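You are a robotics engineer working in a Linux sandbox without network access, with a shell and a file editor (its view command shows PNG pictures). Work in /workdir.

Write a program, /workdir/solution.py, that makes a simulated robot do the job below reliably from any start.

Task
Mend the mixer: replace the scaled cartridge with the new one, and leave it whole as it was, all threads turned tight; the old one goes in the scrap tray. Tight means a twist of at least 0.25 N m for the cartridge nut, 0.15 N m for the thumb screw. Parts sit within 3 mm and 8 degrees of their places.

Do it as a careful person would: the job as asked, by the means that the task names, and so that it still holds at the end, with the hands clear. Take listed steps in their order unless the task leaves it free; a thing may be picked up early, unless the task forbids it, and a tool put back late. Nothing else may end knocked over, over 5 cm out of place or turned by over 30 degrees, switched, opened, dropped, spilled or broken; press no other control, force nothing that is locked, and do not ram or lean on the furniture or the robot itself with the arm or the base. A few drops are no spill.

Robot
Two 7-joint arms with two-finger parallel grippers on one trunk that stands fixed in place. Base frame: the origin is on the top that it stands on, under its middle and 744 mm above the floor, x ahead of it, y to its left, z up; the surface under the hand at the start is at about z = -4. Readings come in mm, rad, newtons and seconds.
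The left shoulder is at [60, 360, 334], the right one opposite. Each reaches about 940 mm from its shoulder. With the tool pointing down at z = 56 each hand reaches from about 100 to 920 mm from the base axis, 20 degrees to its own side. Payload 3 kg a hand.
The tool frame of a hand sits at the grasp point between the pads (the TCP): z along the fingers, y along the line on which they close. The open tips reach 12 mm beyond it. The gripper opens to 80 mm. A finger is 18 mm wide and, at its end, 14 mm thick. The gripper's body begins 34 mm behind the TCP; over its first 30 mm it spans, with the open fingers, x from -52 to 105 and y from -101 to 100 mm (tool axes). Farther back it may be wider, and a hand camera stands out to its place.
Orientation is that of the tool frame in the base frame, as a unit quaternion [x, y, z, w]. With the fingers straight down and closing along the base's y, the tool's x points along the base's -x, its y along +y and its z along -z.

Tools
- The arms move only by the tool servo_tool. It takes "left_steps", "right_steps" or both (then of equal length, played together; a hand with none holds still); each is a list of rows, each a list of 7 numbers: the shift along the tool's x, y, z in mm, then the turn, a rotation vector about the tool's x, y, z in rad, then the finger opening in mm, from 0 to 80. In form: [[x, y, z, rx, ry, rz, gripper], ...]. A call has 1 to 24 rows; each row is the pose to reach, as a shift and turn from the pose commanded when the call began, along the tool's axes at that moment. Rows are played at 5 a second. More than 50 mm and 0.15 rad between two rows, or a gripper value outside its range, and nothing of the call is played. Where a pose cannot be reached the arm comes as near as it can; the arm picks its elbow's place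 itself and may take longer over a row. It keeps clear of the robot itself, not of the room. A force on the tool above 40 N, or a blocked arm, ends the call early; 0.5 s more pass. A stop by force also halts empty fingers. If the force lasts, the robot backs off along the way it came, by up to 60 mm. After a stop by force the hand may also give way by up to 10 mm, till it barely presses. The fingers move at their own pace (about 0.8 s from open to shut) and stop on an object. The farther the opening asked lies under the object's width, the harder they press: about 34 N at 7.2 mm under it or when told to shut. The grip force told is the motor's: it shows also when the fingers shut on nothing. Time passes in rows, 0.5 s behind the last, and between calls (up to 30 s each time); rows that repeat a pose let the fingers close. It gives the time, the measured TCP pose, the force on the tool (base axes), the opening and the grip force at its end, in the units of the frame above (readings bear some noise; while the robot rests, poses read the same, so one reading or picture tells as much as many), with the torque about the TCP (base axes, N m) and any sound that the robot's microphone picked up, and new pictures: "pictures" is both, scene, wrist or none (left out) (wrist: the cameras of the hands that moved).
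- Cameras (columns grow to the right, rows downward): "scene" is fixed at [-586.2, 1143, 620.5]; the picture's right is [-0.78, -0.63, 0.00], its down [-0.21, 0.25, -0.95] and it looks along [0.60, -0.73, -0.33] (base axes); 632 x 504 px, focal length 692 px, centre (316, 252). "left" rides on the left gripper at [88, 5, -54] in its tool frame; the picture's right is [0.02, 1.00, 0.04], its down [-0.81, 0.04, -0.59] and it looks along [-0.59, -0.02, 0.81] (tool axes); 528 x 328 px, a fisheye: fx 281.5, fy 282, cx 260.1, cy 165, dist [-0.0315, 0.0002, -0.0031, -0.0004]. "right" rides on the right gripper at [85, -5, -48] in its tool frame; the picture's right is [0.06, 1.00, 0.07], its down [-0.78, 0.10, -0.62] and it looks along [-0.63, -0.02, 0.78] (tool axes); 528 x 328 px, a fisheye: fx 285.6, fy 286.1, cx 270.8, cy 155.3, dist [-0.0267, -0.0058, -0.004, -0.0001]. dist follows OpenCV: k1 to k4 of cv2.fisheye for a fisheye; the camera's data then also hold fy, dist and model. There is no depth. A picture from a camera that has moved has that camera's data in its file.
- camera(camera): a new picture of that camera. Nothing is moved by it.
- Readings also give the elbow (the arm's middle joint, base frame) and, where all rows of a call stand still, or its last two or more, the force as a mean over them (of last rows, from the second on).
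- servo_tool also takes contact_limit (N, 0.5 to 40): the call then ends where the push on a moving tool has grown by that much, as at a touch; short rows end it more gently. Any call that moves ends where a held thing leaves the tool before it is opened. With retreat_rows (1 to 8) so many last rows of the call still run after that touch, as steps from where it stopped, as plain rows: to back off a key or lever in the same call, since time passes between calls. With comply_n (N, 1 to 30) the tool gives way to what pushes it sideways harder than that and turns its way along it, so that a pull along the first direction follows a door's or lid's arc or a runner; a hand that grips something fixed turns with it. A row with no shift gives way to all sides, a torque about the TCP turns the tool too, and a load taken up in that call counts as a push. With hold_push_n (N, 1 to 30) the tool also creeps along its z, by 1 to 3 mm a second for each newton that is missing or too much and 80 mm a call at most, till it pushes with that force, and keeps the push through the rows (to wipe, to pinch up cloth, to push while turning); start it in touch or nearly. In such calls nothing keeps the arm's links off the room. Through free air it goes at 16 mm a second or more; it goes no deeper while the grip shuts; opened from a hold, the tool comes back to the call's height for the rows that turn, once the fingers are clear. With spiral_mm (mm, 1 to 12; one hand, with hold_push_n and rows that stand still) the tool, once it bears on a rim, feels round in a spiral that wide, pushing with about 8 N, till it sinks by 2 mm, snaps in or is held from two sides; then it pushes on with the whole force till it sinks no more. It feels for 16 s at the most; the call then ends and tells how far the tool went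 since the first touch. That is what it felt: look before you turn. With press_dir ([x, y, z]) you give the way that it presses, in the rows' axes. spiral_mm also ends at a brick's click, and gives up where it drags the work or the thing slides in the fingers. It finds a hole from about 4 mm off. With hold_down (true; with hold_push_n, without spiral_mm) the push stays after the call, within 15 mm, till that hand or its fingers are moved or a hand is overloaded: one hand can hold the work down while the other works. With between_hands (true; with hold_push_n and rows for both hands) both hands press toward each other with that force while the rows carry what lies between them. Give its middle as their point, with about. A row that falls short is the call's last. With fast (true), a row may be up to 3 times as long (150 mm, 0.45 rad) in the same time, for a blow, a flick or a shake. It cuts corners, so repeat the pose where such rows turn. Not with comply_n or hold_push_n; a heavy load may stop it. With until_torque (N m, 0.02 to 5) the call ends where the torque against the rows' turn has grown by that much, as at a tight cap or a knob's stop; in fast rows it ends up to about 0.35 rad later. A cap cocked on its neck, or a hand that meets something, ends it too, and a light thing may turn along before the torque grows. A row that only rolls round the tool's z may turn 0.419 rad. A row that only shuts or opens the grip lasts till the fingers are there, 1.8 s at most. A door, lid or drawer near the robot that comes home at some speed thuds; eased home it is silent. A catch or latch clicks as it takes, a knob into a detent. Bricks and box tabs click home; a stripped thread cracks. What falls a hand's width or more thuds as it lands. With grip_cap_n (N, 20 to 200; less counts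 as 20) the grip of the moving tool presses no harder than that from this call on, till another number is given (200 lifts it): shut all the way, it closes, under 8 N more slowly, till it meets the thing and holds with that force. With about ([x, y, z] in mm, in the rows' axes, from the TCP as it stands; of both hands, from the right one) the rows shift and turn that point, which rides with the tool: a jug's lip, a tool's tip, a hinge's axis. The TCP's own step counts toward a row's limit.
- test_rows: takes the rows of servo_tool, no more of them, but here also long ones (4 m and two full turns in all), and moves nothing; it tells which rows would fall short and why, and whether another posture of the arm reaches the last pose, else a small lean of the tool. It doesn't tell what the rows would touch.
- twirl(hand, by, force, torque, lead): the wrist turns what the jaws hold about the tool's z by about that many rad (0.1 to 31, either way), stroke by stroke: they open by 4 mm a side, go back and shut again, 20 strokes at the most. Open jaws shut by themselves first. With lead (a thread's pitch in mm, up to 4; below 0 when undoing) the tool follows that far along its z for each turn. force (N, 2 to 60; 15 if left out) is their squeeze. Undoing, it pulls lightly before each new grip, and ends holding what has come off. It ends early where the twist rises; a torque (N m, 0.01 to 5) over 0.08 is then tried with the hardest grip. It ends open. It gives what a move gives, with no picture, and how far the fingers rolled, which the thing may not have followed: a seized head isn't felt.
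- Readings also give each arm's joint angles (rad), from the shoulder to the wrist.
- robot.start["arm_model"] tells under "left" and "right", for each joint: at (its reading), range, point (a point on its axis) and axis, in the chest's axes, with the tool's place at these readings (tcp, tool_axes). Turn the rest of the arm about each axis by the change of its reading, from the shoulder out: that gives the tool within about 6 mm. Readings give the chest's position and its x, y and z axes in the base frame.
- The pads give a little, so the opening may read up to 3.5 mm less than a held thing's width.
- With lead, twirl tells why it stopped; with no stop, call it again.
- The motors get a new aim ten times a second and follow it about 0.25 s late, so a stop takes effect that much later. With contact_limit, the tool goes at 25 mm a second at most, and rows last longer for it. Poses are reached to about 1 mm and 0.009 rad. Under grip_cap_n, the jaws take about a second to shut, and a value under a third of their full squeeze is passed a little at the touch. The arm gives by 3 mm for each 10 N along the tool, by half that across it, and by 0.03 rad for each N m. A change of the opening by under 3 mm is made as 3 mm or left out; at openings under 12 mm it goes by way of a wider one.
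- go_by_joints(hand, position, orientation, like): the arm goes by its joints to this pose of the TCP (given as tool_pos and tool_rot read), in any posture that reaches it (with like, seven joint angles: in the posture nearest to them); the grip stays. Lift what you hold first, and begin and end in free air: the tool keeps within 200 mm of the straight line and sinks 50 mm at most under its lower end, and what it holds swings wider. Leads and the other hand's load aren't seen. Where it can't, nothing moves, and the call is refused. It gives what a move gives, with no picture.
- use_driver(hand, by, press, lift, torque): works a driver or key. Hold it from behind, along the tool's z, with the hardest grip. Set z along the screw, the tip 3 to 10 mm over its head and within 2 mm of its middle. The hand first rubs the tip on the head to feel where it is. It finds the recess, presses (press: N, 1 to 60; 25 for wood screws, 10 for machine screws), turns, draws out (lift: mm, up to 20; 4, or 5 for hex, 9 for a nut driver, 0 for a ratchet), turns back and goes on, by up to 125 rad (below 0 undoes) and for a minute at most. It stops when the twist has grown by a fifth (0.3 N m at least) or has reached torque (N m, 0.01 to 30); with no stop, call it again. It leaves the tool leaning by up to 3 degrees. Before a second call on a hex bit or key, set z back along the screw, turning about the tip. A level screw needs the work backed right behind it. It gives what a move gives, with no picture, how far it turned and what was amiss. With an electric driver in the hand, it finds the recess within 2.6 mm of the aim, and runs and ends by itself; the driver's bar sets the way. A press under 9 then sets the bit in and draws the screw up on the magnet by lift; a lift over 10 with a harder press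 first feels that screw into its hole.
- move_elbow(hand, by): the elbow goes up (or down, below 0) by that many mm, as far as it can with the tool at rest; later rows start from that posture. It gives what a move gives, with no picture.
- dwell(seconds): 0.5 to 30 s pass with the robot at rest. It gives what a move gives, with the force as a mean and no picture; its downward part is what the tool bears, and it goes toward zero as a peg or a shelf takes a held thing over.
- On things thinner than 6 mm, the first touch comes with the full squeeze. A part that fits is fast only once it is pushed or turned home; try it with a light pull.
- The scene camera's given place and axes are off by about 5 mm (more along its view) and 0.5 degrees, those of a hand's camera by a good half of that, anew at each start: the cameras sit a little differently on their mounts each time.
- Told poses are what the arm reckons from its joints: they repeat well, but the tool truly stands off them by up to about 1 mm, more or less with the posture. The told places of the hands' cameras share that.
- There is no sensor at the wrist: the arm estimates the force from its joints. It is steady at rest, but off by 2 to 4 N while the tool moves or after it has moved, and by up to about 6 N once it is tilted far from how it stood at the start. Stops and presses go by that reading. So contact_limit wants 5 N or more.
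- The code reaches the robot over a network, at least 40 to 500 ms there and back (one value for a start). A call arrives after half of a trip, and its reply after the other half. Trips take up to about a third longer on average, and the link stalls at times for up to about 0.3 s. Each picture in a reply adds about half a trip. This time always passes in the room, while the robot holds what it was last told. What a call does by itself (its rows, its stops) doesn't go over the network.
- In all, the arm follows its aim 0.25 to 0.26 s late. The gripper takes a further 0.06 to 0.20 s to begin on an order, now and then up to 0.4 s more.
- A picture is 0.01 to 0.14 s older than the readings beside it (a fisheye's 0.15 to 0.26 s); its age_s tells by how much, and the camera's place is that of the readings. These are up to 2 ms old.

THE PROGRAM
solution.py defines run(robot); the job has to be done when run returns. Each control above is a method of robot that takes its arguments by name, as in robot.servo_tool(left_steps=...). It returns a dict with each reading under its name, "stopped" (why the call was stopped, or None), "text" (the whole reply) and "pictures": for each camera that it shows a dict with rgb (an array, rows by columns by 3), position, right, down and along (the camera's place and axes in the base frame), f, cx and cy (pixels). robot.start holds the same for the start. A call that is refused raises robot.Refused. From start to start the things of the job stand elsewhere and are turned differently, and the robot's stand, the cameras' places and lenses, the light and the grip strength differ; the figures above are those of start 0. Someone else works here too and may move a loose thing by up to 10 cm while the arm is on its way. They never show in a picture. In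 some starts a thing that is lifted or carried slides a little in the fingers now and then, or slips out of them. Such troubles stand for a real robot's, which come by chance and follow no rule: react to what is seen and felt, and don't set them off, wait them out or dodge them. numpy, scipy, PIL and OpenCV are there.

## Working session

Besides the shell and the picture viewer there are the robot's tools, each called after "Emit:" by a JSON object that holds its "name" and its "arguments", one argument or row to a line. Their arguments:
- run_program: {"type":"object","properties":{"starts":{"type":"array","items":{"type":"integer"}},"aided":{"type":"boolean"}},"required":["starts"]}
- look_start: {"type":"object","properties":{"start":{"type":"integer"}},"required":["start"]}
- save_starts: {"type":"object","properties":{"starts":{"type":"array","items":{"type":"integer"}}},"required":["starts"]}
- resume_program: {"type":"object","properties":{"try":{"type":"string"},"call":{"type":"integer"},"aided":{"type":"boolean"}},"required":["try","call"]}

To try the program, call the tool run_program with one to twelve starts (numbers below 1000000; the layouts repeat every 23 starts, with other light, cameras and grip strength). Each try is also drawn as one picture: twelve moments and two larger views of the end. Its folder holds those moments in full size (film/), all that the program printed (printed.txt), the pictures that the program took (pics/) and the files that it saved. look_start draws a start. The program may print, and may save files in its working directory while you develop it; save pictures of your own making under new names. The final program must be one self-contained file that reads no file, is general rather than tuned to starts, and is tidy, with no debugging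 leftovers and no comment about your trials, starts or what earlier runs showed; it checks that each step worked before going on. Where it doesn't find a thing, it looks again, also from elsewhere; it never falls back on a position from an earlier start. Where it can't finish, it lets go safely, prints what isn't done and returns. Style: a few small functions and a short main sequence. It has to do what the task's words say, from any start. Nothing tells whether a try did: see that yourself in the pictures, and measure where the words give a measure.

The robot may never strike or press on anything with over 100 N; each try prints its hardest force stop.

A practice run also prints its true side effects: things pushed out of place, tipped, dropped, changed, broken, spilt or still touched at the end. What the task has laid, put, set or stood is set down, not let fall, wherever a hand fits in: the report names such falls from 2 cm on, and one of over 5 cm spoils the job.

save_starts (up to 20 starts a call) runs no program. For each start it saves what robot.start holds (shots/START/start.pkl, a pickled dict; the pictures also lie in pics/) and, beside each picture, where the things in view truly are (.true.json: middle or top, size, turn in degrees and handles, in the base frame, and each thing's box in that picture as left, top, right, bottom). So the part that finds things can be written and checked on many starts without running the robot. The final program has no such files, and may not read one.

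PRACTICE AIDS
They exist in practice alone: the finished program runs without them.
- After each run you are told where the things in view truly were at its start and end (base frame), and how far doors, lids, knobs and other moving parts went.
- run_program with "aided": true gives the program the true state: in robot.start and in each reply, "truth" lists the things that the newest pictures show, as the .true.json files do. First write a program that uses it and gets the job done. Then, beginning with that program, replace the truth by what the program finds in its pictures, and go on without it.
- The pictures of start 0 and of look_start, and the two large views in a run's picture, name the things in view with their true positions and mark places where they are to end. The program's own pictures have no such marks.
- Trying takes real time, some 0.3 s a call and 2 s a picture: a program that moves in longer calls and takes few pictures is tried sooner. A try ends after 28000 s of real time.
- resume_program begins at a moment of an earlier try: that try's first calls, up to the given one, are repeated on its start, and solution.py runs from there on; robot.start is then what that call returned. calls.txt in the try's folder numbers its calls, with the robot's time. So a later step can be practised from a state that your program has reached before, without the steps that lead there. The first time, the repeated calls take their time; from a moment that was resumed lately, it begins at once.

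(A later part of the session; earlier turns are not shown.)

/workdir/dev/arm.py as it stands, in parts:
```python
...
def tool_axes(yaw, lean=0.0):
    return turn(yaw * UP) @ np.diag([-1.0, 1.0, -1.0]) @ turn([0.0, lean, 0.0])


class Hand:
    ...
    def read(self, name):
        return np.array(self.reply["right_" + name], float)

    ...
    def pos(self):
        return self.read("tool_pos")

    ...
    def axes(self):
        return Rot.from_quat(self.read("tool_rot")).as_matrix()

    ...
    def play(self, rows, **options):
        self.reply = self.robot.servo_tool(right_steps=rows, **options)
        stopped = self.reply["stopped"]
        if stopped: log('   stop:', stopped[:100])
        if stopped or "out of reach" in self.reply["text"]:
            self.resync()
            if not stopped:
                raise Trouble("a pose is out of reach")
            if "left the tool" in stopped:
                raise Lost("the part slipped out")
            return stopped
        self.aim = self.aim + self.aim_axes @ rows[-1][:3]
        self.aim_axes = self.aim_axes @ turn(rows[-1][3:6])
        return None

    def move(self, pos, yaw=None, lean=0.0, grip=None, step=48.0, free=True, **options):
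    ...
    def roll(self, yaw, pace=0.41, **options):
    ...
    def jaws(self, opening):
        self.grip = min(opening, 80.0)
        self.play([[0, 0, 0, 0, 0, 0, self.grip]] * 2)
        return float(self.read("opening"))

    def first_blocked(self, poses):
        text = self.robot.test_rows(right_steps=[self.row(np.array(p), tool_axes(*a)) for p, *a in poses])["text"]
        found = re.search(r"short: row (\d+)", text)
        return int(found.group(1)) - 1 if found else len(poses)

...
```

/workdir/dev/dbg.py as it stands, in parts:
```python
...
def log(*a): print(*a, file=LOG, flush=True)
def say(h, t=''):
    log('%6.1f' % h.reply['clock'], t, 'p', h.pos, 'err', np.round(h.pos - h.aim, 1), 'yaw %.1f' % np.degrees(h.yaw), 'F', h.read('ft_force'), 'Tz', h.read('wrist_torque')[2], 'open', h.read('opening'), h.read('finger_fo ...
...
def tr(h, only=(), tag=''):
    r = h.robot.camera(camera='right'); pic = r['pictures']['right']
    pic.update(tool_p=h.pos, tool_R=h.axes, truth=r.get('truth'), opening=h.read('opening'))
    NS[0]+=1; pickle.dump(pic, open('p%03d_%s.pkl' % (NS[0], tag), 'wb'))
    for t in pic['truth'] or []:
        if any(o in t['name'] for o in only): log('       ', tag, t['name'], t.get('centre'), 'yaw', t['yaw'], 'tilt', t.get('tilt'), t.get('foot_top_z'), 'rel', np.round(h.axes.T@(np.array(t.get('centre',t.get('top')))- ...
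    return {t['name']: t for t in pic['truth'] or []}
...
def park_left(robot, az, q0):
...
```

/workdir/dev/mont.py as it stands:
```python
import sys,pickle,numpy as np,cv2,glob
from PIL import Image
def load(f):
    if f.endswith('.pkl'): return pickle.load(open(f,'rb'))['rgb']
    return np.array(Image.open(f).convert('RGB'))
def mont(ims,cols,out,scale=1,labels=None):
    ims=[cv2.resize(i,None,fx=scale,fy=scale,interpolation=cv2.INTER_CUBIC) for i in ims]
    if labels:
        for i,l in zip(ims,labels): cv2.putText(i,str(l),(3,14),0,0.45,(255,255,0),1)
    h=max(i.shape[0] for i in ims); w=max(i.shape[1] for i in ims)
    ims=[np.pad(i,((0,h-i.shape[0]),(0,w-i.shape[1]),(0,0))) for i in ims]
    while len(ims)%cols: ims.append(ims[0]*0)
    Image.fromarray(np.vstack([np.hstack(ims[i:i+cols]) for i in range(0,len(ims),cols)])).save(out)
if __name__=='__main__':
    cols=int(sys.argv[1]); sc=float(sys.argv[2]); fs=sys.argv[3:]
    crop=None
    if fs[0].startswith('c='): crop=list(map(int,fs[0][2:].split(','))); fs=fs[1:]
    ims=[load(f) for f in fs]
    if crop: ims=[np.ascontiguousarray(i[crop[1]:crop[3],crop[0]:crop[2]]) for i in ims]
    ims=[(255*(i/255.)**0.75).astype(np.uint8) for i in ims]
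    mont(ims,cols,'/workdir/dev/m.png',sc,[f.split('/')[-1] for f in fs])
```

View /workdir/dev/m.png

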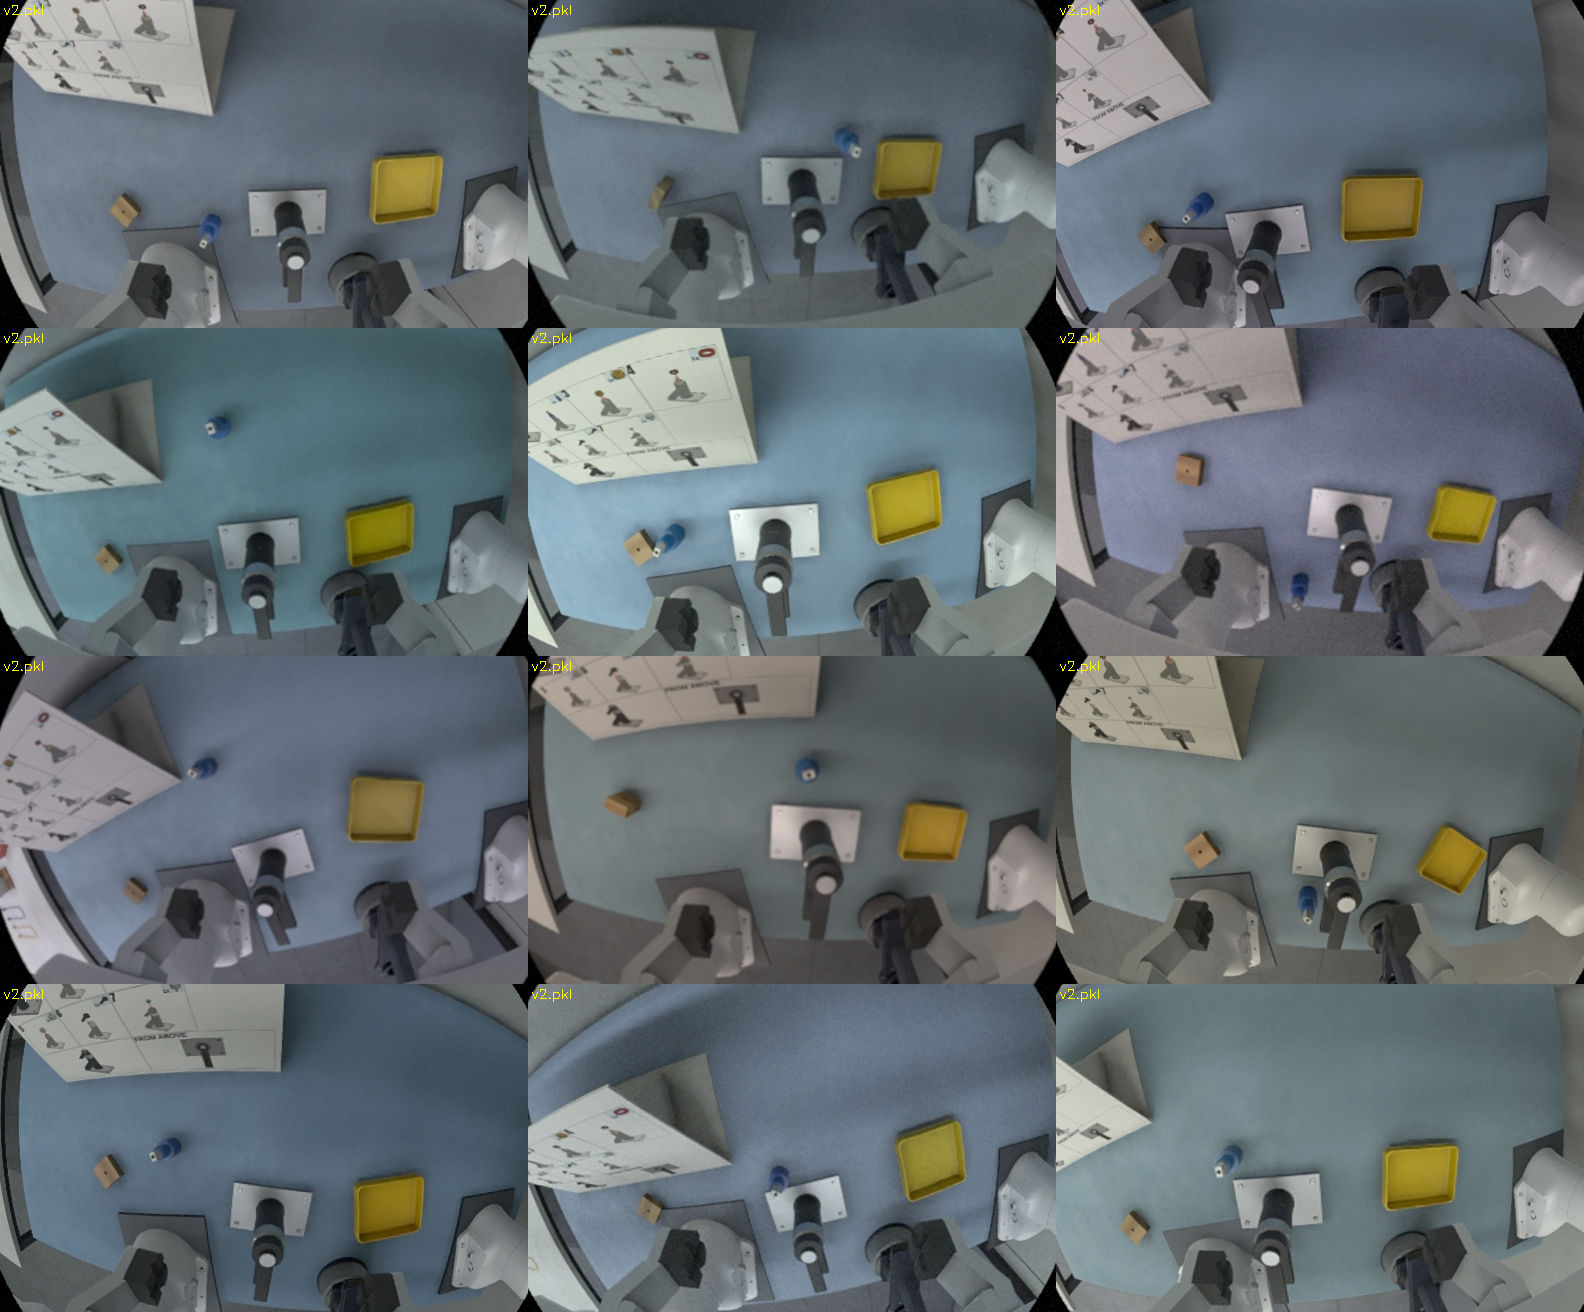

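```bash
cd /workdir && ls runs/016_start65 | grep -E "top|fetch|new|above" | tr '\n' ' '; python3 dev/mont.py 3 1 $(ls runs/016_start65/p*.pkl | grep -E "top|fetch|new|above" | head -18)
```

```text
p007_top.pkl p011_top.pkl p015_top.pkl p019_top.pkl p023_new.pkl p025_above.pkl p027_top.pkl p028_fetch.pkl p029_above.pkl p037_top.pkl p038_fetch.pkl p039_above.pkl p041_top.pkl p042_fetch.pkl p043_above.pkl p045_top.pkl p046_fetch.pkl p047_above.pkl p049_top.pkl 
```

View /workdir/dev/m.png

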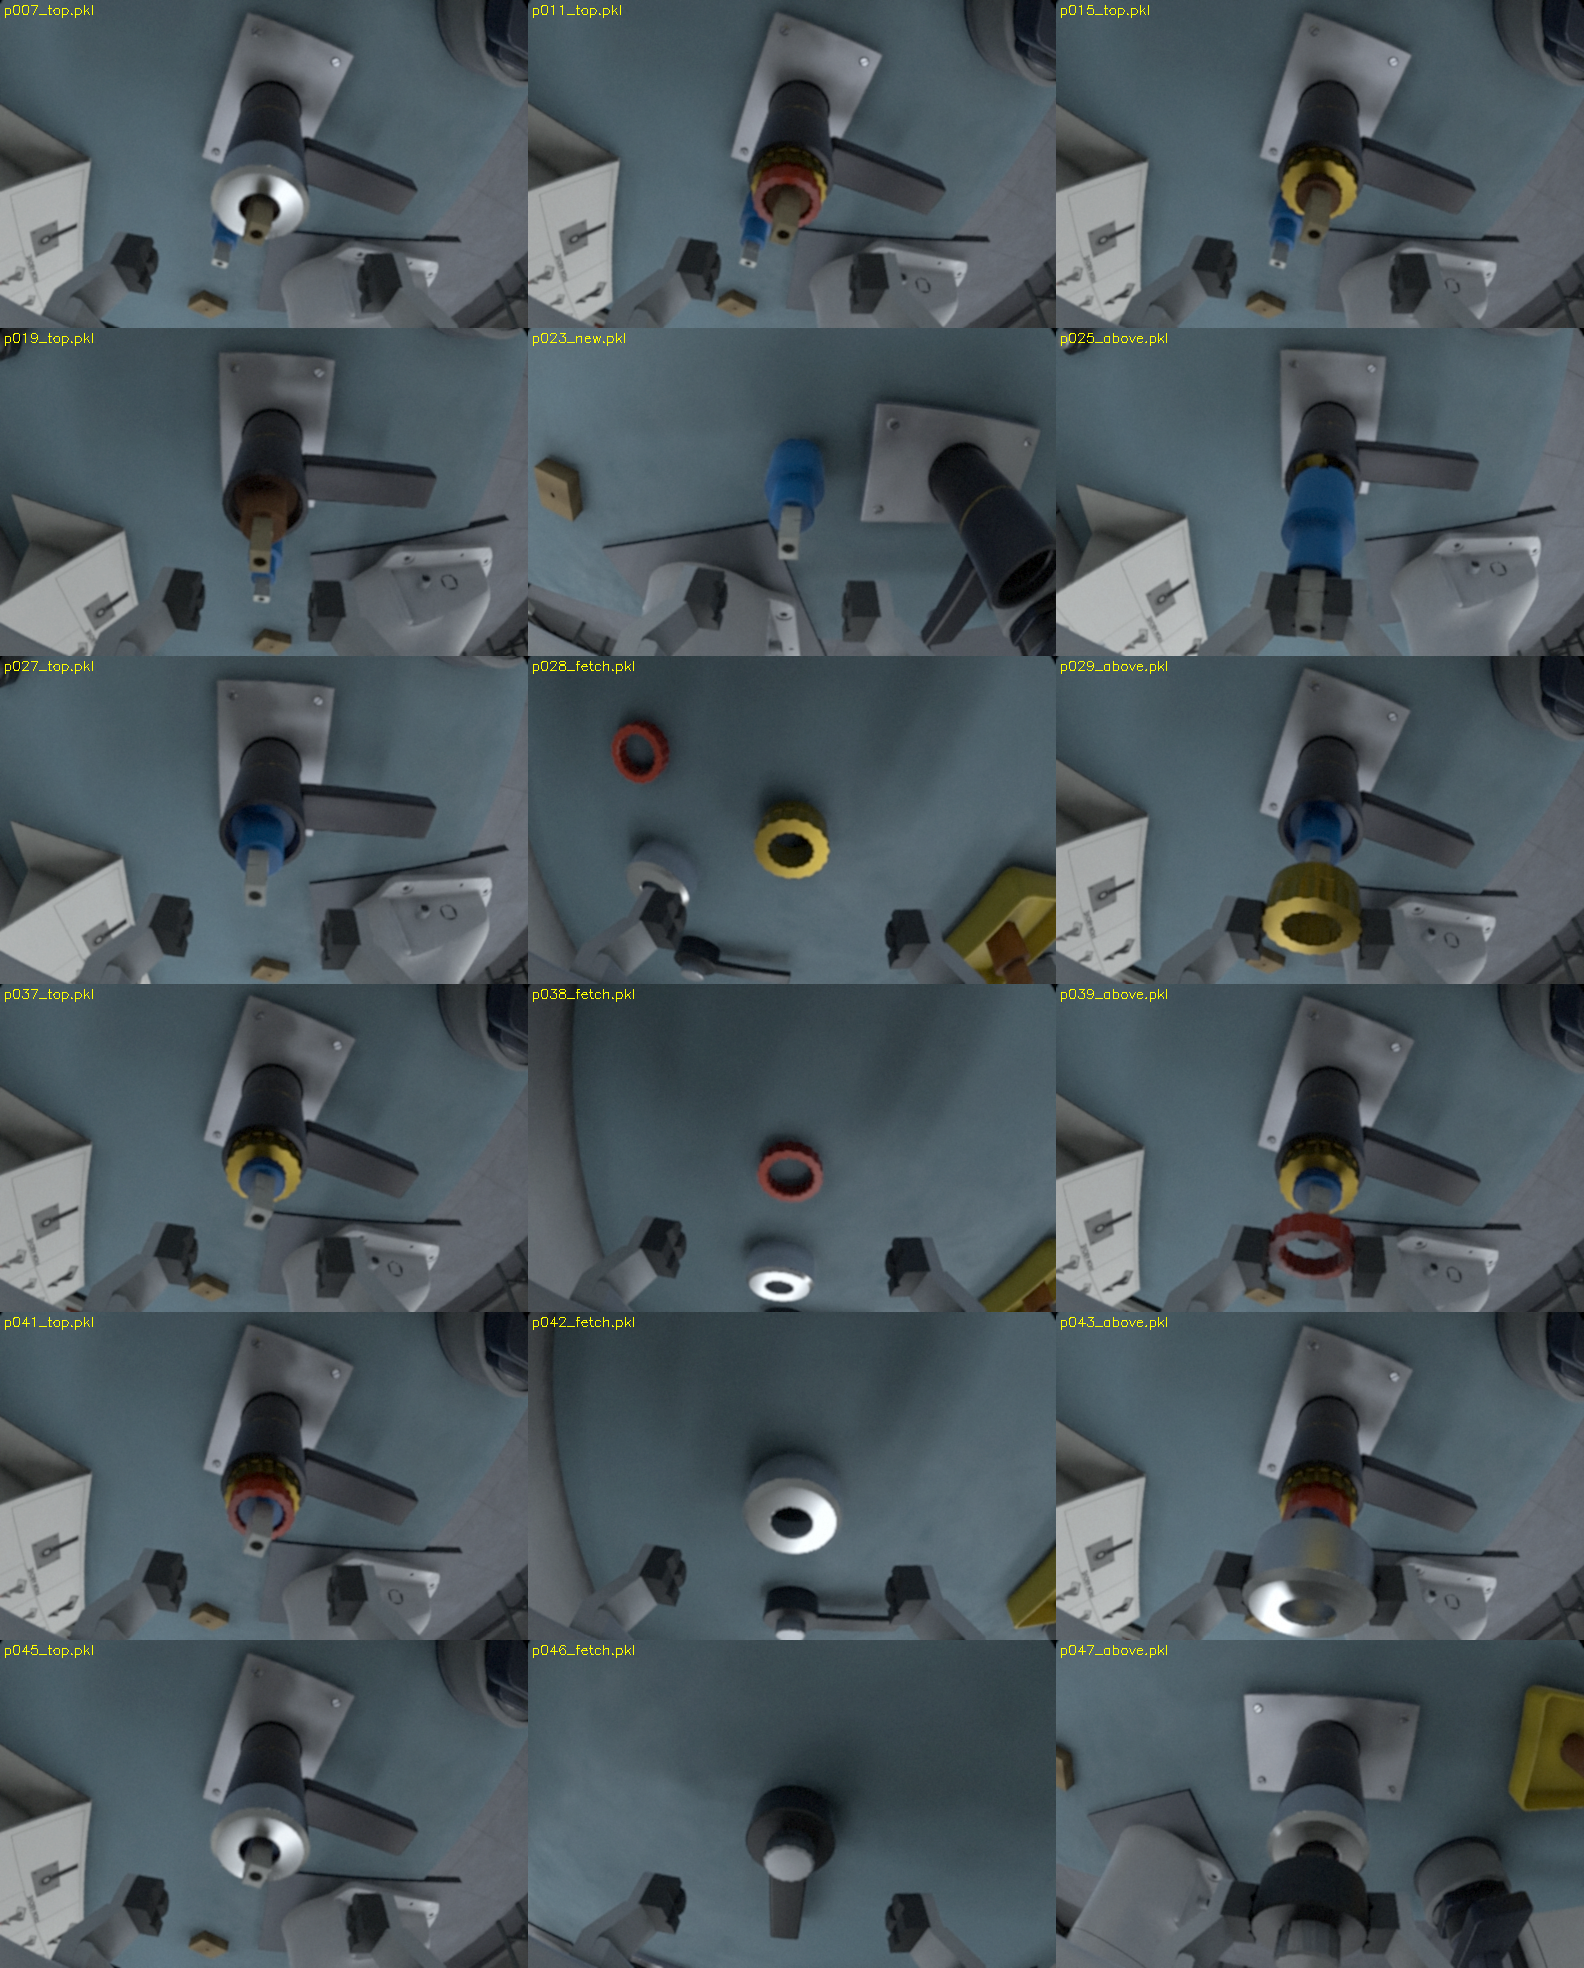

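```bash
cd /workdir && ls runs/016_start65/film | head -20; python3 - <<'E'
from PIL import Image
import glob
fs=sorted(glob.glob('runs/016_start65/film/*'))
print(Image.open(fs[0]).size)
E
python3 dev/mont.py 2 1.2 $(ls runs/016_start65/film/* | sed -n '3p;6p') $(ls runs/016_start91/film/* | sed -n '3p;6p')
```

```text
00_0s.png
01_23s.png
02_51s.png
03_74s.png
04_99s.png
05_126s.png
06_166s.png
07_207s.png
08_262s.png
09_326s.png
10_425s.png
11_502s.png
(640, 400)
```

View /workdir/dev/m.png

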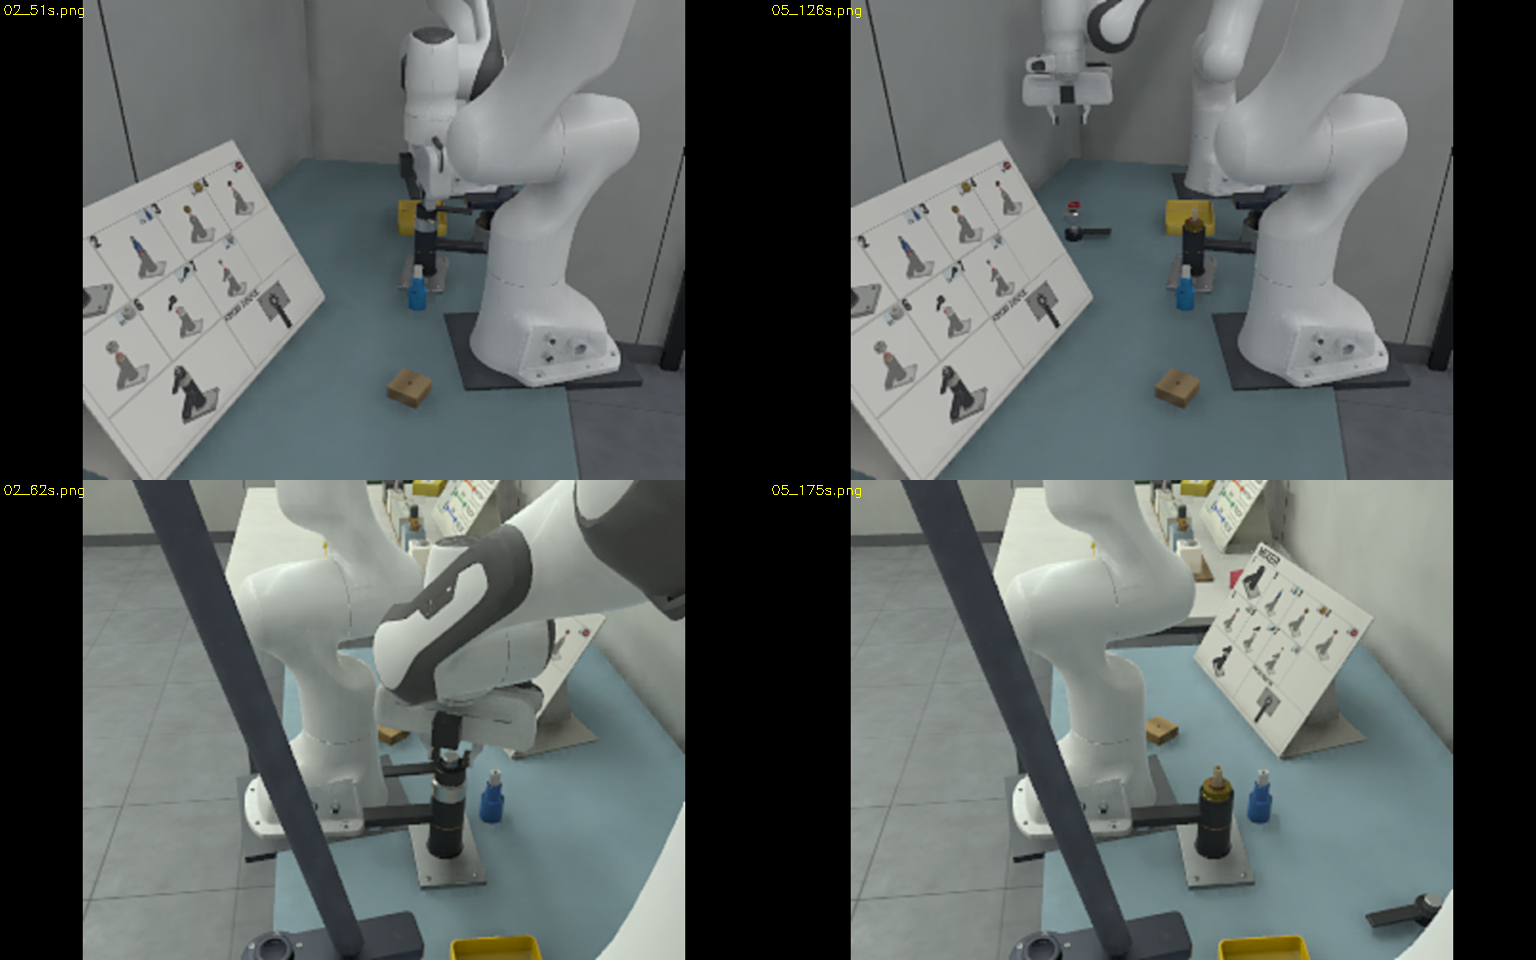

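```bash
cd /workdir && cat > dev/vis0.py <<'E'
import numpy as np, cv2, pickle, glob
def project(pic, P):
    d = (np.asarray(P, float) - pic['position']) @ np.array([pic['right'], pic['down'], pic['along']]).T
    r = np.hypot(d[..., 0], d[..., 1]) + 1e-9
    t = np.arctan2(r, d[..., 2])
    t = t * (1 + sum(k * t ** (2 * i + 2) for i, k in enumerate(pic['dist'])))
    return np.stack([pic['cx'] + pic['f'] * t * d[..., 0] / r, pic['cy'] + pic['fy'] * t * d[..., 1] / r], -1)
def at(pic, P, k=1):
    u, v = np.round(project(pic, P)).astype(int)
    if not (k<=u<528-k and k<=v<328-k): return np.full(3,np.nan)
    return pic['rgb'][v-k:v+k+1, u-k:u+k+1].reshape(-1, 3).mean(0)
E
python3 - <<'E'
import sys; sys.path.insert(0,'dev')
from vis0 import *
np.set_printoptions(precision=2,suppress=True,linewidth=200)
p=pickle.load(open('runs/016_start74/p001_v0.pkl','rb')); print({k:v for k,v in p.items() if k not in('rgb','truth','tool_R')})
def ch(c): l=np.log(c+6); return np.array([l[0]-l[1], l[2]-l[1]])
for d in sorted(glob.glob('runs/016_start*'))+['runs/015_start10','runs/015_start28']:
    out=[]
    for f in sorted(glob.glob(d+'/p0*.pkl')):
        if any(k in f for k in('v0','v2','parked','fetch')):
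            p=pickle.load(open(f,'rb'))
            cs=np.array([at(p,[x,y,-4]) for x in range(280,460,20) for y in range(-260,60,20)]); c=np.nanmedian(cs,0)
            out.append([*ch(c), c.mean()])
    out=np.array(out); print(d, 'table chroma', out.mean(0), 'sd', out.std(0))
E
```

```text
{'position': array([284.4, 100.1, 469.2]), 'right': array([-0.24,  0.97, -0.06]), 'down': array([0.96, 0.25, 0.1 ]), 'along': array([ 0.11, -0.04, -0.99]), 'f': 262.3, 'cx': 269.5, 'cy': 160.3, 'fy': 262.7, 'dist': array([-0.01,  0.01, -0.  , -0.  ]), 'model': 'fisheye', 'age_s': 0.231, 'tool_p': array([329.9, 120.8, 380.7]), 'opening': array(80.)}
runs/016_start51 table chroma [-0.15  0.17 73.21] sd [ 0.02  0.01 11.55]
runs/016_start61 table chroma [-0.18  0.1  83.37] sd [0.02 0.01 6.79]
runs/016_start64 table chroma [-0.12  0.09 72.11] sd [0.02 0.02 8.28]
runs/016_start65 table chroma [-0.23  0.1  62.66] sd [0.02 0.01 5.18]
runs/016_start68 table chroma [-0.14  0.13 69.11] sd [0.02 0.02 8.7 ]
runs/016_start74 table chroma [-0.07 -0.02 73.63] sd [0.02 0.02 5.93]
runs/016_start91 table chroma [-0.13  0.06 93.96] sd [ 0.02  0.01 10.73]
runs/016_start97 table chroma [-0.15  0.14 92.6 ] sd [ 0.03  0.02 11.34]
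runs/015_start10 table chroma [-0.14  0.07 76.57] sd [0.03 0.01 5.73]
runs/015_start28 table chroma [-0.37  0.09 82.48] sd [0.03 0.02 4.99]
```

```bash
cd /workdir && python3 - <<'E'
import re
s=open('dev/arm.py').read()
s=s.replace("""        if stopped: log('   stop:', stopped[:100])
""","""        if stopped: log('   stop:', stopped[:100])
        if 'heard' in self.reply['text']: log('   ', re.search('heard.*', self.reply['text']).group())
""")
open('dev/arm.py','w').write(s)
E
cat > dev/e8.py <<'E'
def path(h, pts):
    out=[]; cur=np.array([*h.aim,h.yaw,h.lean])
    for p in pts:
        p=np.array(p,float); n=int(np.ceil(max(abs(p[3]-cur[3])/1.2,1)))
        out+=[(q[:3],q[3],q[4]) for q in np.linspace(cur,p,n+1)[1:]]; cur=p
    return out
def ok(h, pts):
    P=path(h,pts); return h.first_blocked(P)==len(P)
def run(robot):
    h = Hand(robot)
    cam = h.axes.T @ (robot.start['pictures']['right']['position'] - h.pos)
    park_left(robot, 1.85, robot.start['left_joint angles'][0])
    h.move([*h.pos[:2], 400]); h.move([300,130,380],3.0,0.35); T = tr(h, tag='s0')
    h.move([330,-60,380],1.57,0.45); T.update(tr(h, tag='s1'))
    h.move([330,100,380],0.1,0.5); T.update(tr(h, tag='s2'))
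    pickle.dump(T, open('T.pkl','wb'))
    M = np.array(T['thumb screw']['centre'][:2]); z0 = T['new cartridge']['foot_top_z'][0]; top = T['thumb screw']['foot_top_z'][1]
    s = (top - z0) / 168.3; my = np.radians(T['mixer handle']['yaw'] + 90)
    over = lambda p, yaw, lean=0.5: np.array(p) - tool_axes(yaw, lean) @ cam
    try:
        h.move(over([*M, top+130], 0), 0, 0.5); tr(h, tag='m0')
        h.move([*M, top+45], 1.4, grip=0); h.move([*M, top+20]); h.move([*M, top], step=2, contact_limit=6); log('top', top, h.pos[2]-12)
        z = h.pos[2]-12
        h.move([*M, z+25]); h.jaws(40); p = np.array([*M + [2.5,-2], z + 2])
        for y in (1.4, 2.97, 1.4, 2.97):
            h.roll(y); h.move(p); h.jaws(0); say(h,'feel'); p[:2] += ((h.pos-p) @ h.axes[:,1]) * h.axes[:2,1]; log('felt', p[:2]-M); h.jaws(40)
        pickle.dump((p, z), open('felt.pkl','wb'))
        h.move([*M, 260], 2.1)
        Tr = np.array(T['scrap']['top'][:2]); C = np.array(T['new cartridge']['centre'][:2])
        yaws = np.arange(-0.8, 4.5, 0.4)
        h.move([290, 50, 260], 2.1)
        for lean in (0, -0.25, -0.45):
            log('old', lean, ''.join('#' if ok(h, [[*M, 260, my+k*np.pi/2, lean], [*M, z0+130*s+13, my+k*np.pi/2, lean]]) else '.' for k in range(4)),
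                'tray', ''.join('#' if ok(h, [[*Tr, 200, y, lean], [*Tr, 75, y, lean]]) else '.' for y in yaws))
        for lean in (0, 0.25, 0.45, -0.25, -0.45):
            log('cart', lean, ''.join('#' if ok(h, [[*C, 200, y, lean], [*C, z0+66.5*s+13, y, lean]]) else '.' for y in yaws))
        good = [ok(h, [[*over([*C, 300], y), y, 0.5]]) for y in yaws]
        log('look', ''.join('#' if g else '.' for g in good))
        y = min(yaws[good], key=abs)
        h.move(over([*C, 330], y), y, 0.5, grip=80); h.move(over([*C, 290 if np.linalg.norm(C-M)<190 else 240], y), y, 0.5); tr(h, tag='c0')
    except Trouble as e:
        say(h, 'TROUBLE %s' % e)
    print('\n'*1500)
E
cat dev/arm.py dev/dbg.py dev/e8.py > solution.py
```

```text
(no output)
```

Emit:
{"name": "run_program", "arguments": {
  "starts": [115,116,119,121,122,124,125,126,128,130,131,136],
  "aided": true
}}

```text
start 115: the program ran to its end; ended at 123 s after 177 calls; force stops 0; side effects: none; picture: runs/018_start115/film.png
truly, at the start (base frame, mm): new cartridge middle [28.0, 95.0, 38.0], turned 131.0 degrees; mixer handle middle [108.0, 166.0, 138.0], turned -93.0 degrees; tap shroud middle [140.0, 164.0, 115.0], turned -93.0 degrees; scrap top [162.0, -64.0, 0.0], turned -108.0 degrees; leaflet middle [363.0, 435.0, 120.0], turned -81.0 degrees; screw rest middle [201.0, 397.0, 6.0], turned -104.0 degrees
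truly, at the end (base frame, mm): new cartridge middle [28.0, 95.0, 38.0], turned 131.0 degrees; mixer handle middle [108.0, 166.0, 138.0], turned -93.0 degrees; tap shroud middle [140.0, 164.0, 115.0], turned -93.0 degrees; thumb screw middle [140.0, 164.0, 147.0], turned -93.0 degrees; scrap top [162.0, -64.0, 0.0], turned -108.0 degrees; scrap tray middle [162.0, -64.0, 12.0], turned -108.0 degrees; screw rest middle [201.0, 397.0, 6.0], turned -104.0 degrees

start 116: the program ran to its end; ended at 108 s after 177 calls; force stops 0; side effects: none; picture: runs/018_start116/film.png
truly, at the start (base frame, mm): new cartridge middle [163.0, 251.0, 35.0], turned 145.0 degrees; mixer handle middle [133.0, 119.0, 131.0], turned -97.0 degrees; tap shroud middle [164.0, 116.0, 110.0], turned -97.0 degrees; thumb screw middle [164.0, 116.0, 141.0], turned -140.0 degrees; scrap top [177.0, -104.0, -2.0], turned -95.0 degrees; leaflet middle [494.0, 370.0, 118.0], turned -109.0 degrees
truly, at the end (base frame, mm): new cartridge middle [163.0, 251.0, 35.0], turned 145.0 degrees; mixer handle middle [133.0, 119.0, 131.0], turned -97.0 degrees; tap shroud middle [164.0, 116.0, 110.0], turned -97.0 degrees; thumb screw middle [164.0, 116.0, 141.0], turned -143.0 degrees; scrap top [177.0, -104.0, -2.0], turned -95.0 degrees; screw rest middle [204.0, 420.0, 4.0], turned -144.0 degrees; leaflet middle [494.0, 370.0, 118.0], turned -109.0 degrees; scrap tray middle [177.0, -104.0, 9.0], turned -95.0 degrees

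start 119: the program ran to its end; ended at 137 s after 177 calls; force stops 0; side effects: none; picture: runs/018_start119/film.png
truly, at the start (base frame, mm): new cartridge middle [210.0, 326.0, 35.0], turned -53.0 degrees; mixer handle middle [115.0, 209.0, 139.0], turned -85.0 degrees; tap shroud middle [149.0, 212.0, 116.0], turned -85.0 degrees; thumb screw middle [149.0, 212.0, 150.0], turned 82.0 degrees; scrap top [188.0, 10.0, -5.0], turned -92.0 degrees; leaflet middle [433.0, 516.0, 123.0], turned -78.0 degrees; screw rest middle [137.0, 461.0, 1.0], turned 123.0 degrees
truly, at the end (base frame, mm): new cartridge middle [210.0, 326.0, 35.0], turned -53.0 degrees; mixer handle middle [115.0, 209.0, 139.0], turned -85.0 degrees; tap shroud middle [149.0, 212.0, 116.0], turned -85.0 degrees; thumb screw middle [149.0, 212.0, 150.0], turned 82.0 degrees; scrap top [188.0, 10.0, -5.0], turned -92.0 degrees; screw rest middle [137.0, 461.0, 1.0], turned 123.0 degrees; leaflet middle [433.0, 516.0, 123.0], turned -78.0 degrees; scrap tray middle [188.0, 10.0, 7.0], turned -92.0 degrees

start 121: the program ran to its end; ended at 82 s after 177 calls; force stops 0; side effects: none; picture: runs/018_start121/film.png
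truly, at the start (base frame, mm): new cartridge middle [238.0, 345.0, 40.0], turned -42.0 degrees; mixer handle middle [167.0, 172.0, 149.0], turned -99.0 degrees; tap shroud middle [202.0, 166.0, 124.0], turned -99.0 degrees; thumb screw middle [202.0, 166.0, 159.0], turned 2.0 degrees; scrap top [195.0, -67.0, -2.0], turned -90.0 degrees; leaflet middle [442.0, 346.0, 118.0], turned -99.0 degrees; screw rest middle [227.0, 427.0, 5.0], turned -72.0 degrees
truly, at the end (base frame, mm): new cartridge middle [238.0, 345.0, 40.0], turned -42.0 degrees; mixer handle middle [167.0, 172.0, 149.0], turned -99.0 degrees; tap shroud middle [202.0, 166.0, 124.0], turned -99.0 degrees; thumb screw middle [202.0, 166.0, 159.0], turned 5.0 degrees; scrap top [195.0, -67.0, -2.0], turned -90.0 degrees; leaflet middle [442.0, 346.0, 118.0], turned -99.0 degrees; screw rest middle [227.0, 427.0, 5.0], turned -72.0 degrees

start 122: the program ran to its end; ended at 89 s after 175 calls; force stops 0; side effects: none; picture: runs/018_start122/film.png
truly, at the start (base frame, mm): new cartridge middle [26.0, 201.0, 40.0], turned 26.0 degrees; mixer handle middle [132.0, 98.0, 150.0], turned -104.0 degrees; tap shroud middle [167.0, 90.0, 125.0], turned -104.0 degrees; thumb screw middle [167.0, 90.0, 160.0], turned 38.0 degrees; scrap top [145.0, -144.0, -2.0], turned -104.0 degrees; leaflet middle [483.0, 373.0, 135.0], turned -91.0 degrees; screw rest middle [293.0, 388.0, 5.0], turned 69.0 degrees
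truly, at the end (base frame, mm): new cartridge middle [26.0, 201.0, 40.0], turned 26.0 degrees; mixer handle middle [132.0, 98.0, 150.0], turned -104.0 degrees; tap shroud middle [167.0, 90.0, 125.0], turned -104.0 degrees; thumb screw middle [167.0, 90.0, 160.0], turned 36.0 degrees; scrap top [145.0, -144.0, -2.0], turned -104.0 degrees; screw rest middle [293.0, 388.0, 5.0], turned 69.0 degrees; scrap tray middle [145.0, -144.0, 10.0], turned -104.0 degrees; leaflet middle [483.0, 373.0, 135.0], turned -91.0 degrees

start 124: the program ran to its end; ended at 69 s after 177 calls; force stops 0; side effects: none; picture: runs/018_start124/film.png
truly, at the start (base frame, mm): new cartridge middle [149.0, 230.0, 36.0], turned -137.0 degrees; mixer handle middle [141.0, 92.0, 131.0], turned -90.0 degrees; tap shroud middle [173.0, 92.0, 110.0], turned -90.0 degrees; thumb screw middle [173.0, 92.0, 142.0], turned 39.0 degrees; scrap top [203.0, -118.0, -1.0], turned -103.0 degrees; leaflet middle [420.0, 367.0, 117.0], turned -109.0 degrees; screw rest middle [207.0, 318.0, 19.0], turned 164.0 degrees
truly, at the end (base frame, mm): new cartridge middle [149.0, 230.0, 36.0], turned -137.0 degrees; mixer handle middle [141.0, 92.0, 131.0], turned -90.0 degrees; tap shroud middle [173.0, 92.0, 110.0], turned -90.0 degrees; thumb screw middle [173.0, 92.0, 142.0], turned 35.0 degrees; scrap top [203.0, -118.0, -1.0], turned -103.0 degrees; screw rest middle [207.0, 318.0, 19.0], turned 164.0 degrees; leaflet middle [420.0, 367.0, 117.0], turned -109.0 degrees; scrap tray middle [203.0, -118.0, 10.0], turned -103.0 degrees

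start 125: the program ran to its end; ended at 81 s after 177 calls; force stops 0; side effects: none; picture: runs/018_start125/film.png
truly, at the start (base frame, mm): new cartridge middle [172.0, 165.0, 41.0], turned 127.0 degrees; mixer handle middle [156.0, -1.0, 146.0], turned -91.0 degrees; tap shroud middle [191.0, -2.0, 123.0], turned -91.0 degrees; scrap top [227.0, -224.0, 0.0], turned -105.0 degrees; leaflet middle [532.0, 179.0, 121.0], turned -87.0 degrees; scrap tray middle [227.0, -224.0, 10.0], turned -105.0 degrees
truly, at the end (base frame, mm): new cartridge middle [172.0, 165.0, 41.0], turned 127.0 degrees; mixer handle middle [156.0, -1.0, 146.0], turned -91.0 degrees; tap shroud middle [191.0, -2.0, 123.0], turned -91.0 degrees; thumb screw middle [191.0, -2.0, 158.0], turned -143.0 degrees; screw rest middle [244.0, 284.0, 6.0], turned -92.0 degrees; leaflet middle [532.0, 179.0, 121.0], turned -87.0 degrees; scrap tray middle [227.0, -224.0, 10.0], turned -105.0 degrees

start 126: the program ran to its end; ended at 79 s after 177 calls; force stops 0; side effects: none; picture: runs/018_start126/film.png
truly, at the start (base frame, mm): new cartridge middle [338.0, 270.0, 33.0], turned -133.0 degrees; mixer handle middle [116.0, 191.0, 132.0], turned -84.0 degrees; tap shroud middle [149.0, 194.0, 110.0], turned -84.0 degrees; thumb screw middle [149.0, 194.0, 143.0], turned -149.0 degrees; scrap top [207.0, -19.0, -5.0], turned -103.0 degrees; leaflet middle [387.0, 569.0, 135.0], turned -79.0 degrees
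truly, at the end (base frame, mm): new cartridge middle [338.0, 270.0, 33.0], turned -133.0 degrees; mixer handle middle [116.0, 191.0, 132.0], turned -84.0 degrees; tap shroud middle [149.0, 194.0, 110.0], turned -84.0 degrees; scrap top [207.0, -19.0, -5.0], turned -103.0 degrees; leaflet middle [387.0, 569.0, 135.0], turned -79.0 degrees; scrap tray middle [207.0, -19.0, 5.0], turned -103.0 degrees; screw rest middle [116.0, 528.0, 1.0], turned -141.0 degrees

start 128: the program ran to its end; ended at 80 s after 177 calls; force stops 0; side effects: none; picture: runs/018_start128/film.png
truly, at the start (base frame, mm): new cartridge middle [132.0, 188.0, 37.0], turned 134.0 degrees; mixer handle middle [144.0, -2.0, 134.0], turned -96.0 degrees; tap shroud middle [176.0, -5.0, 112.0], turned -96.0 degrees; thumb screw middle [176.0, -5.0, 144.0], turned 103.0 degrees; scrap top [183.0, -233.0, 0.0], turned -105.0 degrees; leaflet middle [461.0, 359.0, 130.0], turned -90.0 degrees; screw rest middle [245.0, 320.0, 6.0], turned -52.0 degrees
truly, at the end (base frame, mm): new cartridge middle [132.0, 188.0, 37.0], turned 134.0 degrees; mixer handle middle [144.0, -2.0, 134.0], turned -96.0 degrees; tap shroud middle [176.0, -5.0, 112.0], turned -96.0 degrees; thumb screw middle [176.0, -5.0, 144.0], turned 102.0 degrees; screw rest middle [245.0, 320.0, 6.0], turned -52.0 degrees; leaflet middle [461.0, 359.0, 130.0], turned -90.0 degrees

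start 130: the program ran to its end; ended at 78 s after 177 calls; force stops 0; side effects: none; picture: runs/018_start130/film.png
truly, at the start (base frame, mm): new cartridge middle [236.0, 287.0, 37.0], turned -3.0 degrees; mixer handle middle [152.0, 108.0, 144.0], turned -92.0 degrees; tap shroud middle [187.0, 107.0, 120.0], turned -92.0 degrees; thumb screw middle [187.0, 107.0, 156.0], turned -86.0 degrees; scrap top [209.0, -114.0, -5.0], turned -79.0 degrees; leaflet middle [472.0, 389.0, 127.0], turned -104.0 degrees; screw rest middle [164.0, 433.0, 2.0], turned -81.0 degrees
truly, at the end (base frame, mm): new cartridge middle [236.0, 287.0, 37.0], turned -3.0 degrees; mixer handle middle [152.0, 108.0, 144.0], turned -92.0 degrees; tap shroud middle [187.0, 107.0, 120.0], turned -92.0 degrees; thumb screw middle [187.0, 107.0, 156.0], turned -85.0 degrees; scrap top [209.0, -114.0, -5.0], turned -79.0 degrees; leaflet middle [472.0, 389.0, 127.0], turned -104.0 degrees; screw rest middle [164.0, 433.0, 2.0], turned -81.0 degrees

start 131: the program ran to its end; ended at 122 s after 177 calls; force stops 0; side effects: none; picture: runs/018_start131/film.png
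truly, at the start (base frame, mm): new cartridge middle [96.0, 155.0, 37.0], turned 40.0 degrees; mixer handle middle [142.0, 102.0, 146.0], turned -104.0 degrees; tap shroud middle [177.0, 93.0, 122.0], turned -104.0 degrees; thumb screw middle [177.0, 93.0, 159.0], turned -84.0 degrees; scrap top [126.0, -152.0, -5.0], turned -124.0 degrees; leaflet middle [524.0, 403.0, 121.0], turned -108.0 degrees
truly, at the end (base frame, mm): new cartridge middle [96.0, 155.0, 37.0], turned 40.0 degrees; mixer handle middle [142.0, 102.0, 146.0], turned -104.0 degrees; tap shroud middle [177.0, 93.0, 122.0], turned -104.0 degrees; thumb screw middle [177.0, 93.0, 159.0], turned -85.0 degrees; scrap top [126.0, -152.0, -5.0], turned -124.0 degrees; screw rest middle [217.0, 347.0, 2.0], turned -65.0 degrees; scrap tray middle [126.0, -152.0, 5.0], turned -124.0 degrees

start 136: the program ran to its end; ended at 121 s after 177 calls; force stops 0; side effects: none; picture: runs/018_start136/film.png
truly, at the start (base frame, mm): new cartridge middle [194.0, 188.0, 34.0], turned 58.0 degrees; mixer handle middle [100.0, 149.0, 130.0], turned -86.0 degrees; tap shroud middle [131.0, 151.0, 108.0], turned -86.0 degrees; thumb screw middle [131.0, 151.0, 138.0], turned -86.0 degrees; scrap top [174.0, -83.0, -2.0], turned -83.0 degrees; leaflet middle [320.0, 477.0, 127.0], turned -89.0 degrees
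truly, at the end (base frame, mm): new cartridge middle [194.0, 188.0, 34.0], turned 58.0 degrees; mixer handle middle [100.0, 149.0, 130.0], turned -86.0 degrees; tap shroud middle [131.0, 151.0, 108.0], turned -86.0 degrees; thumb screw middle [131.0, 151.0, 138.0], turned -86.0 degrees; scrap top [174.0, -83.0, -2.0], turned -83.0 degrees; leaflet middle [320.0, 477.0, 127.0], turned -89.0 degrees; screw rest middle [164.0, 462.0, 3.0], turned -43.0 degrees; scrap tray middle [174.0, -83.0, 9.0], turned -83.0 degrees
```

```bash
cd /workdir && for d in runs/018_*; do n=${d#*start}; echo "== $n L$((n%23)) $(grep '^top' $d/log.txt | awk '{printf "%.1f", $3-$2}') $(grep felt $d/log.txt | sed 's/felt//' | tr '\n' ' ' | python3 -c "
import sys,re; print([round(float(x),1) for x in re.findall(r'-?\d+\.\d*(?:e-?\d+)?',sys.stdin.read())])") $(grep TROUB $d/log.txt | cut -c1-60)"; grep -E '^old' $d/log.txt | awk '{printf "%s %s|", $3, $5}'; echo; grep -E '^cart' $d/log.txt | awk '{printf "%s:%s ", $2, $3}'; grep look $d/log.txt; done; grep feel runs/018_start115/log.txt | cut -c1-150
```

```text
== 115 L0 0.6 [0.1, -1.6, 0.5, 0.6, 0.5, 0.6, 0.4, 0.4] 
#### ##############|#### ##############|###. .###...#######|
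0:.............. 0.25:.............. 0.45:..######...... -0.25:.............. -0.45:..........#### look ########......
== 116 L1 0.0 [-0.2, -1.6, 0.1, -0.1, 0.1, -0.1, 0.1, -0.3] 
#### #############.|#### ###.....######|#### ##......######|
0:.............. 0.25:.............. 0.45:###........... -0.25:......####.... -0.45:......####.... look ####........##
== 119 L4 0.2 [-0.4, -1.5, -0.1, 0.0, -0.1, 0.0, -0.1, -0.2] 
.#.. ##############|.#.. ##############|.#.. .#############|
0:.............. 0.25:.............. 0.45:.............. -0.25:........##.... -0.45:........###... look ###..........#
== 121 L6 0.7 [-0.0, -1.6, 0.4, 0.9, 0.3, 0.9, 0.4, 1.1] 
#### ##############|#### ##############|#### ####...#######|
0:.............. 0.25:.............. 0.45:.............. -0.25:........###... -0.45:.......####... look ###..........#
== 122 L7 0.4 [-0.0, -1.6, 0.2, -0.4, -0.0, -0.4, -0.1, -0.6]   88.7 TROUBLE a pose is out of reach p [ 98.9 187.1 243.3] 
#### ..............|#### #.........####|.### #.........####|
0:.....###...... 0.25:.............. 0.45:.............# -0.25:.......#...... -0.45:.............. look ###..........#
== 124 L9 0.1 [-0.2, -1.5, 0.0, -0.2, -0.2, -0.1, -0.2, 0.0] 
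#### #############.|#### ###.....######|#### ##......######|
0:......#....... 0.25:.............. 0.45:##...........# -0.25:......####.... -0.45:......####.... look ####........##
== 125 L10 1.0 [-0.6, -1.5, -0.3, 0.1, -0.5, 0.1, -0.5, 0.1] 
#### ..............|#### ..........#...|#### .........#####|
0:############## 0.25:############## 0.45:######..###### -0.25:############## -0.45:.############# look ######....####
== 126 L11 0.9 [0.0, -1.6, 0.3, -0.1, 0.1, -0.1, 0.2, 0.2] 
#### ##############|#### ##############|###. ##############|
0:############## 0.25:############## 0.45:############## -0.25:############## -0.45:.############# look ###.......####
== 128 L13 0.9 [-1.0, -1.4, -0.7, 0.6, -0.9, 0.7, -0.9, 0.7] 
#### ..............|#### ..............|#### ..........##..|
0:.#...#####...# 0.25:##...####...## 0.45:###.........## -0.25:.....#####...# -0.45:....######.... look ####......#.##
== 130 L15 0.5 [-0.5, -1.5, -0.2, 0.1, -0.3, 0.1, -0.3, 0.4] 
#### ##############|#### ###....#######|#### ##......######|
0:.......###.... 0.25:####.......... 0.45:####.......... -0.25:......#####... -0.45:......######.. look ####........##
== 131 L16 -0.4 [-0.6, -1.5, -0.3, 0.0, -0.4, 0.0, -0.4, -0.1] 
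#### ..............|#### ...........##.|#### #.........####|
0:.############# 0.25:###.########## 0.45:###..#..#.#### -0.25:...########### -0.45:....#######... look #####.......##
== 136 L21 1.0 [-0.1, -1.6, 0.2, 0.0, -0.1, 0.1, -0.1, 0.2] 
#### .#############|#### .........#####|###. .........#####|
0:############## 0.25:############## 0.45:######...##### -0.25:.############# -0.45:.############# look #####.....####
  39.9 feel p [140.1 162.5 161.7] err [-2.5  0.5  0.1] yaw 80.2 F [-3.5  2.5 -0.6] Tz 0.08 open 19.8 36.8 []
  46.3 feel p [140.6 164.6 162.1] err [0.5 2.2 0.6] yaw 170.2 F [1.7 5.2 1.9] Tz -0.04 open 19.8 37.0 []
  52.9 feel p [140.5 164.8 161.6] err [0.1 0.1 0.1] yaw 80.2 F [0.5 0.  1.4] Tz -0.05 open 19.8 37.2 []
  59.0 feel p [140.2 164.4 161.3] err [-0.2 -0.2 -0.2] yaw 170.2 F [ 0.1 -1.   0.6] Tz 0.05 open 19.8 37.1 []
```

```bash
cd /workdir && python3 dev/mont.py 6 1 c=130,20,410,300 runs/018_*/p004_m0.pkl runs/018_*/p005_c0.pkl
```

```text
(no output)
```

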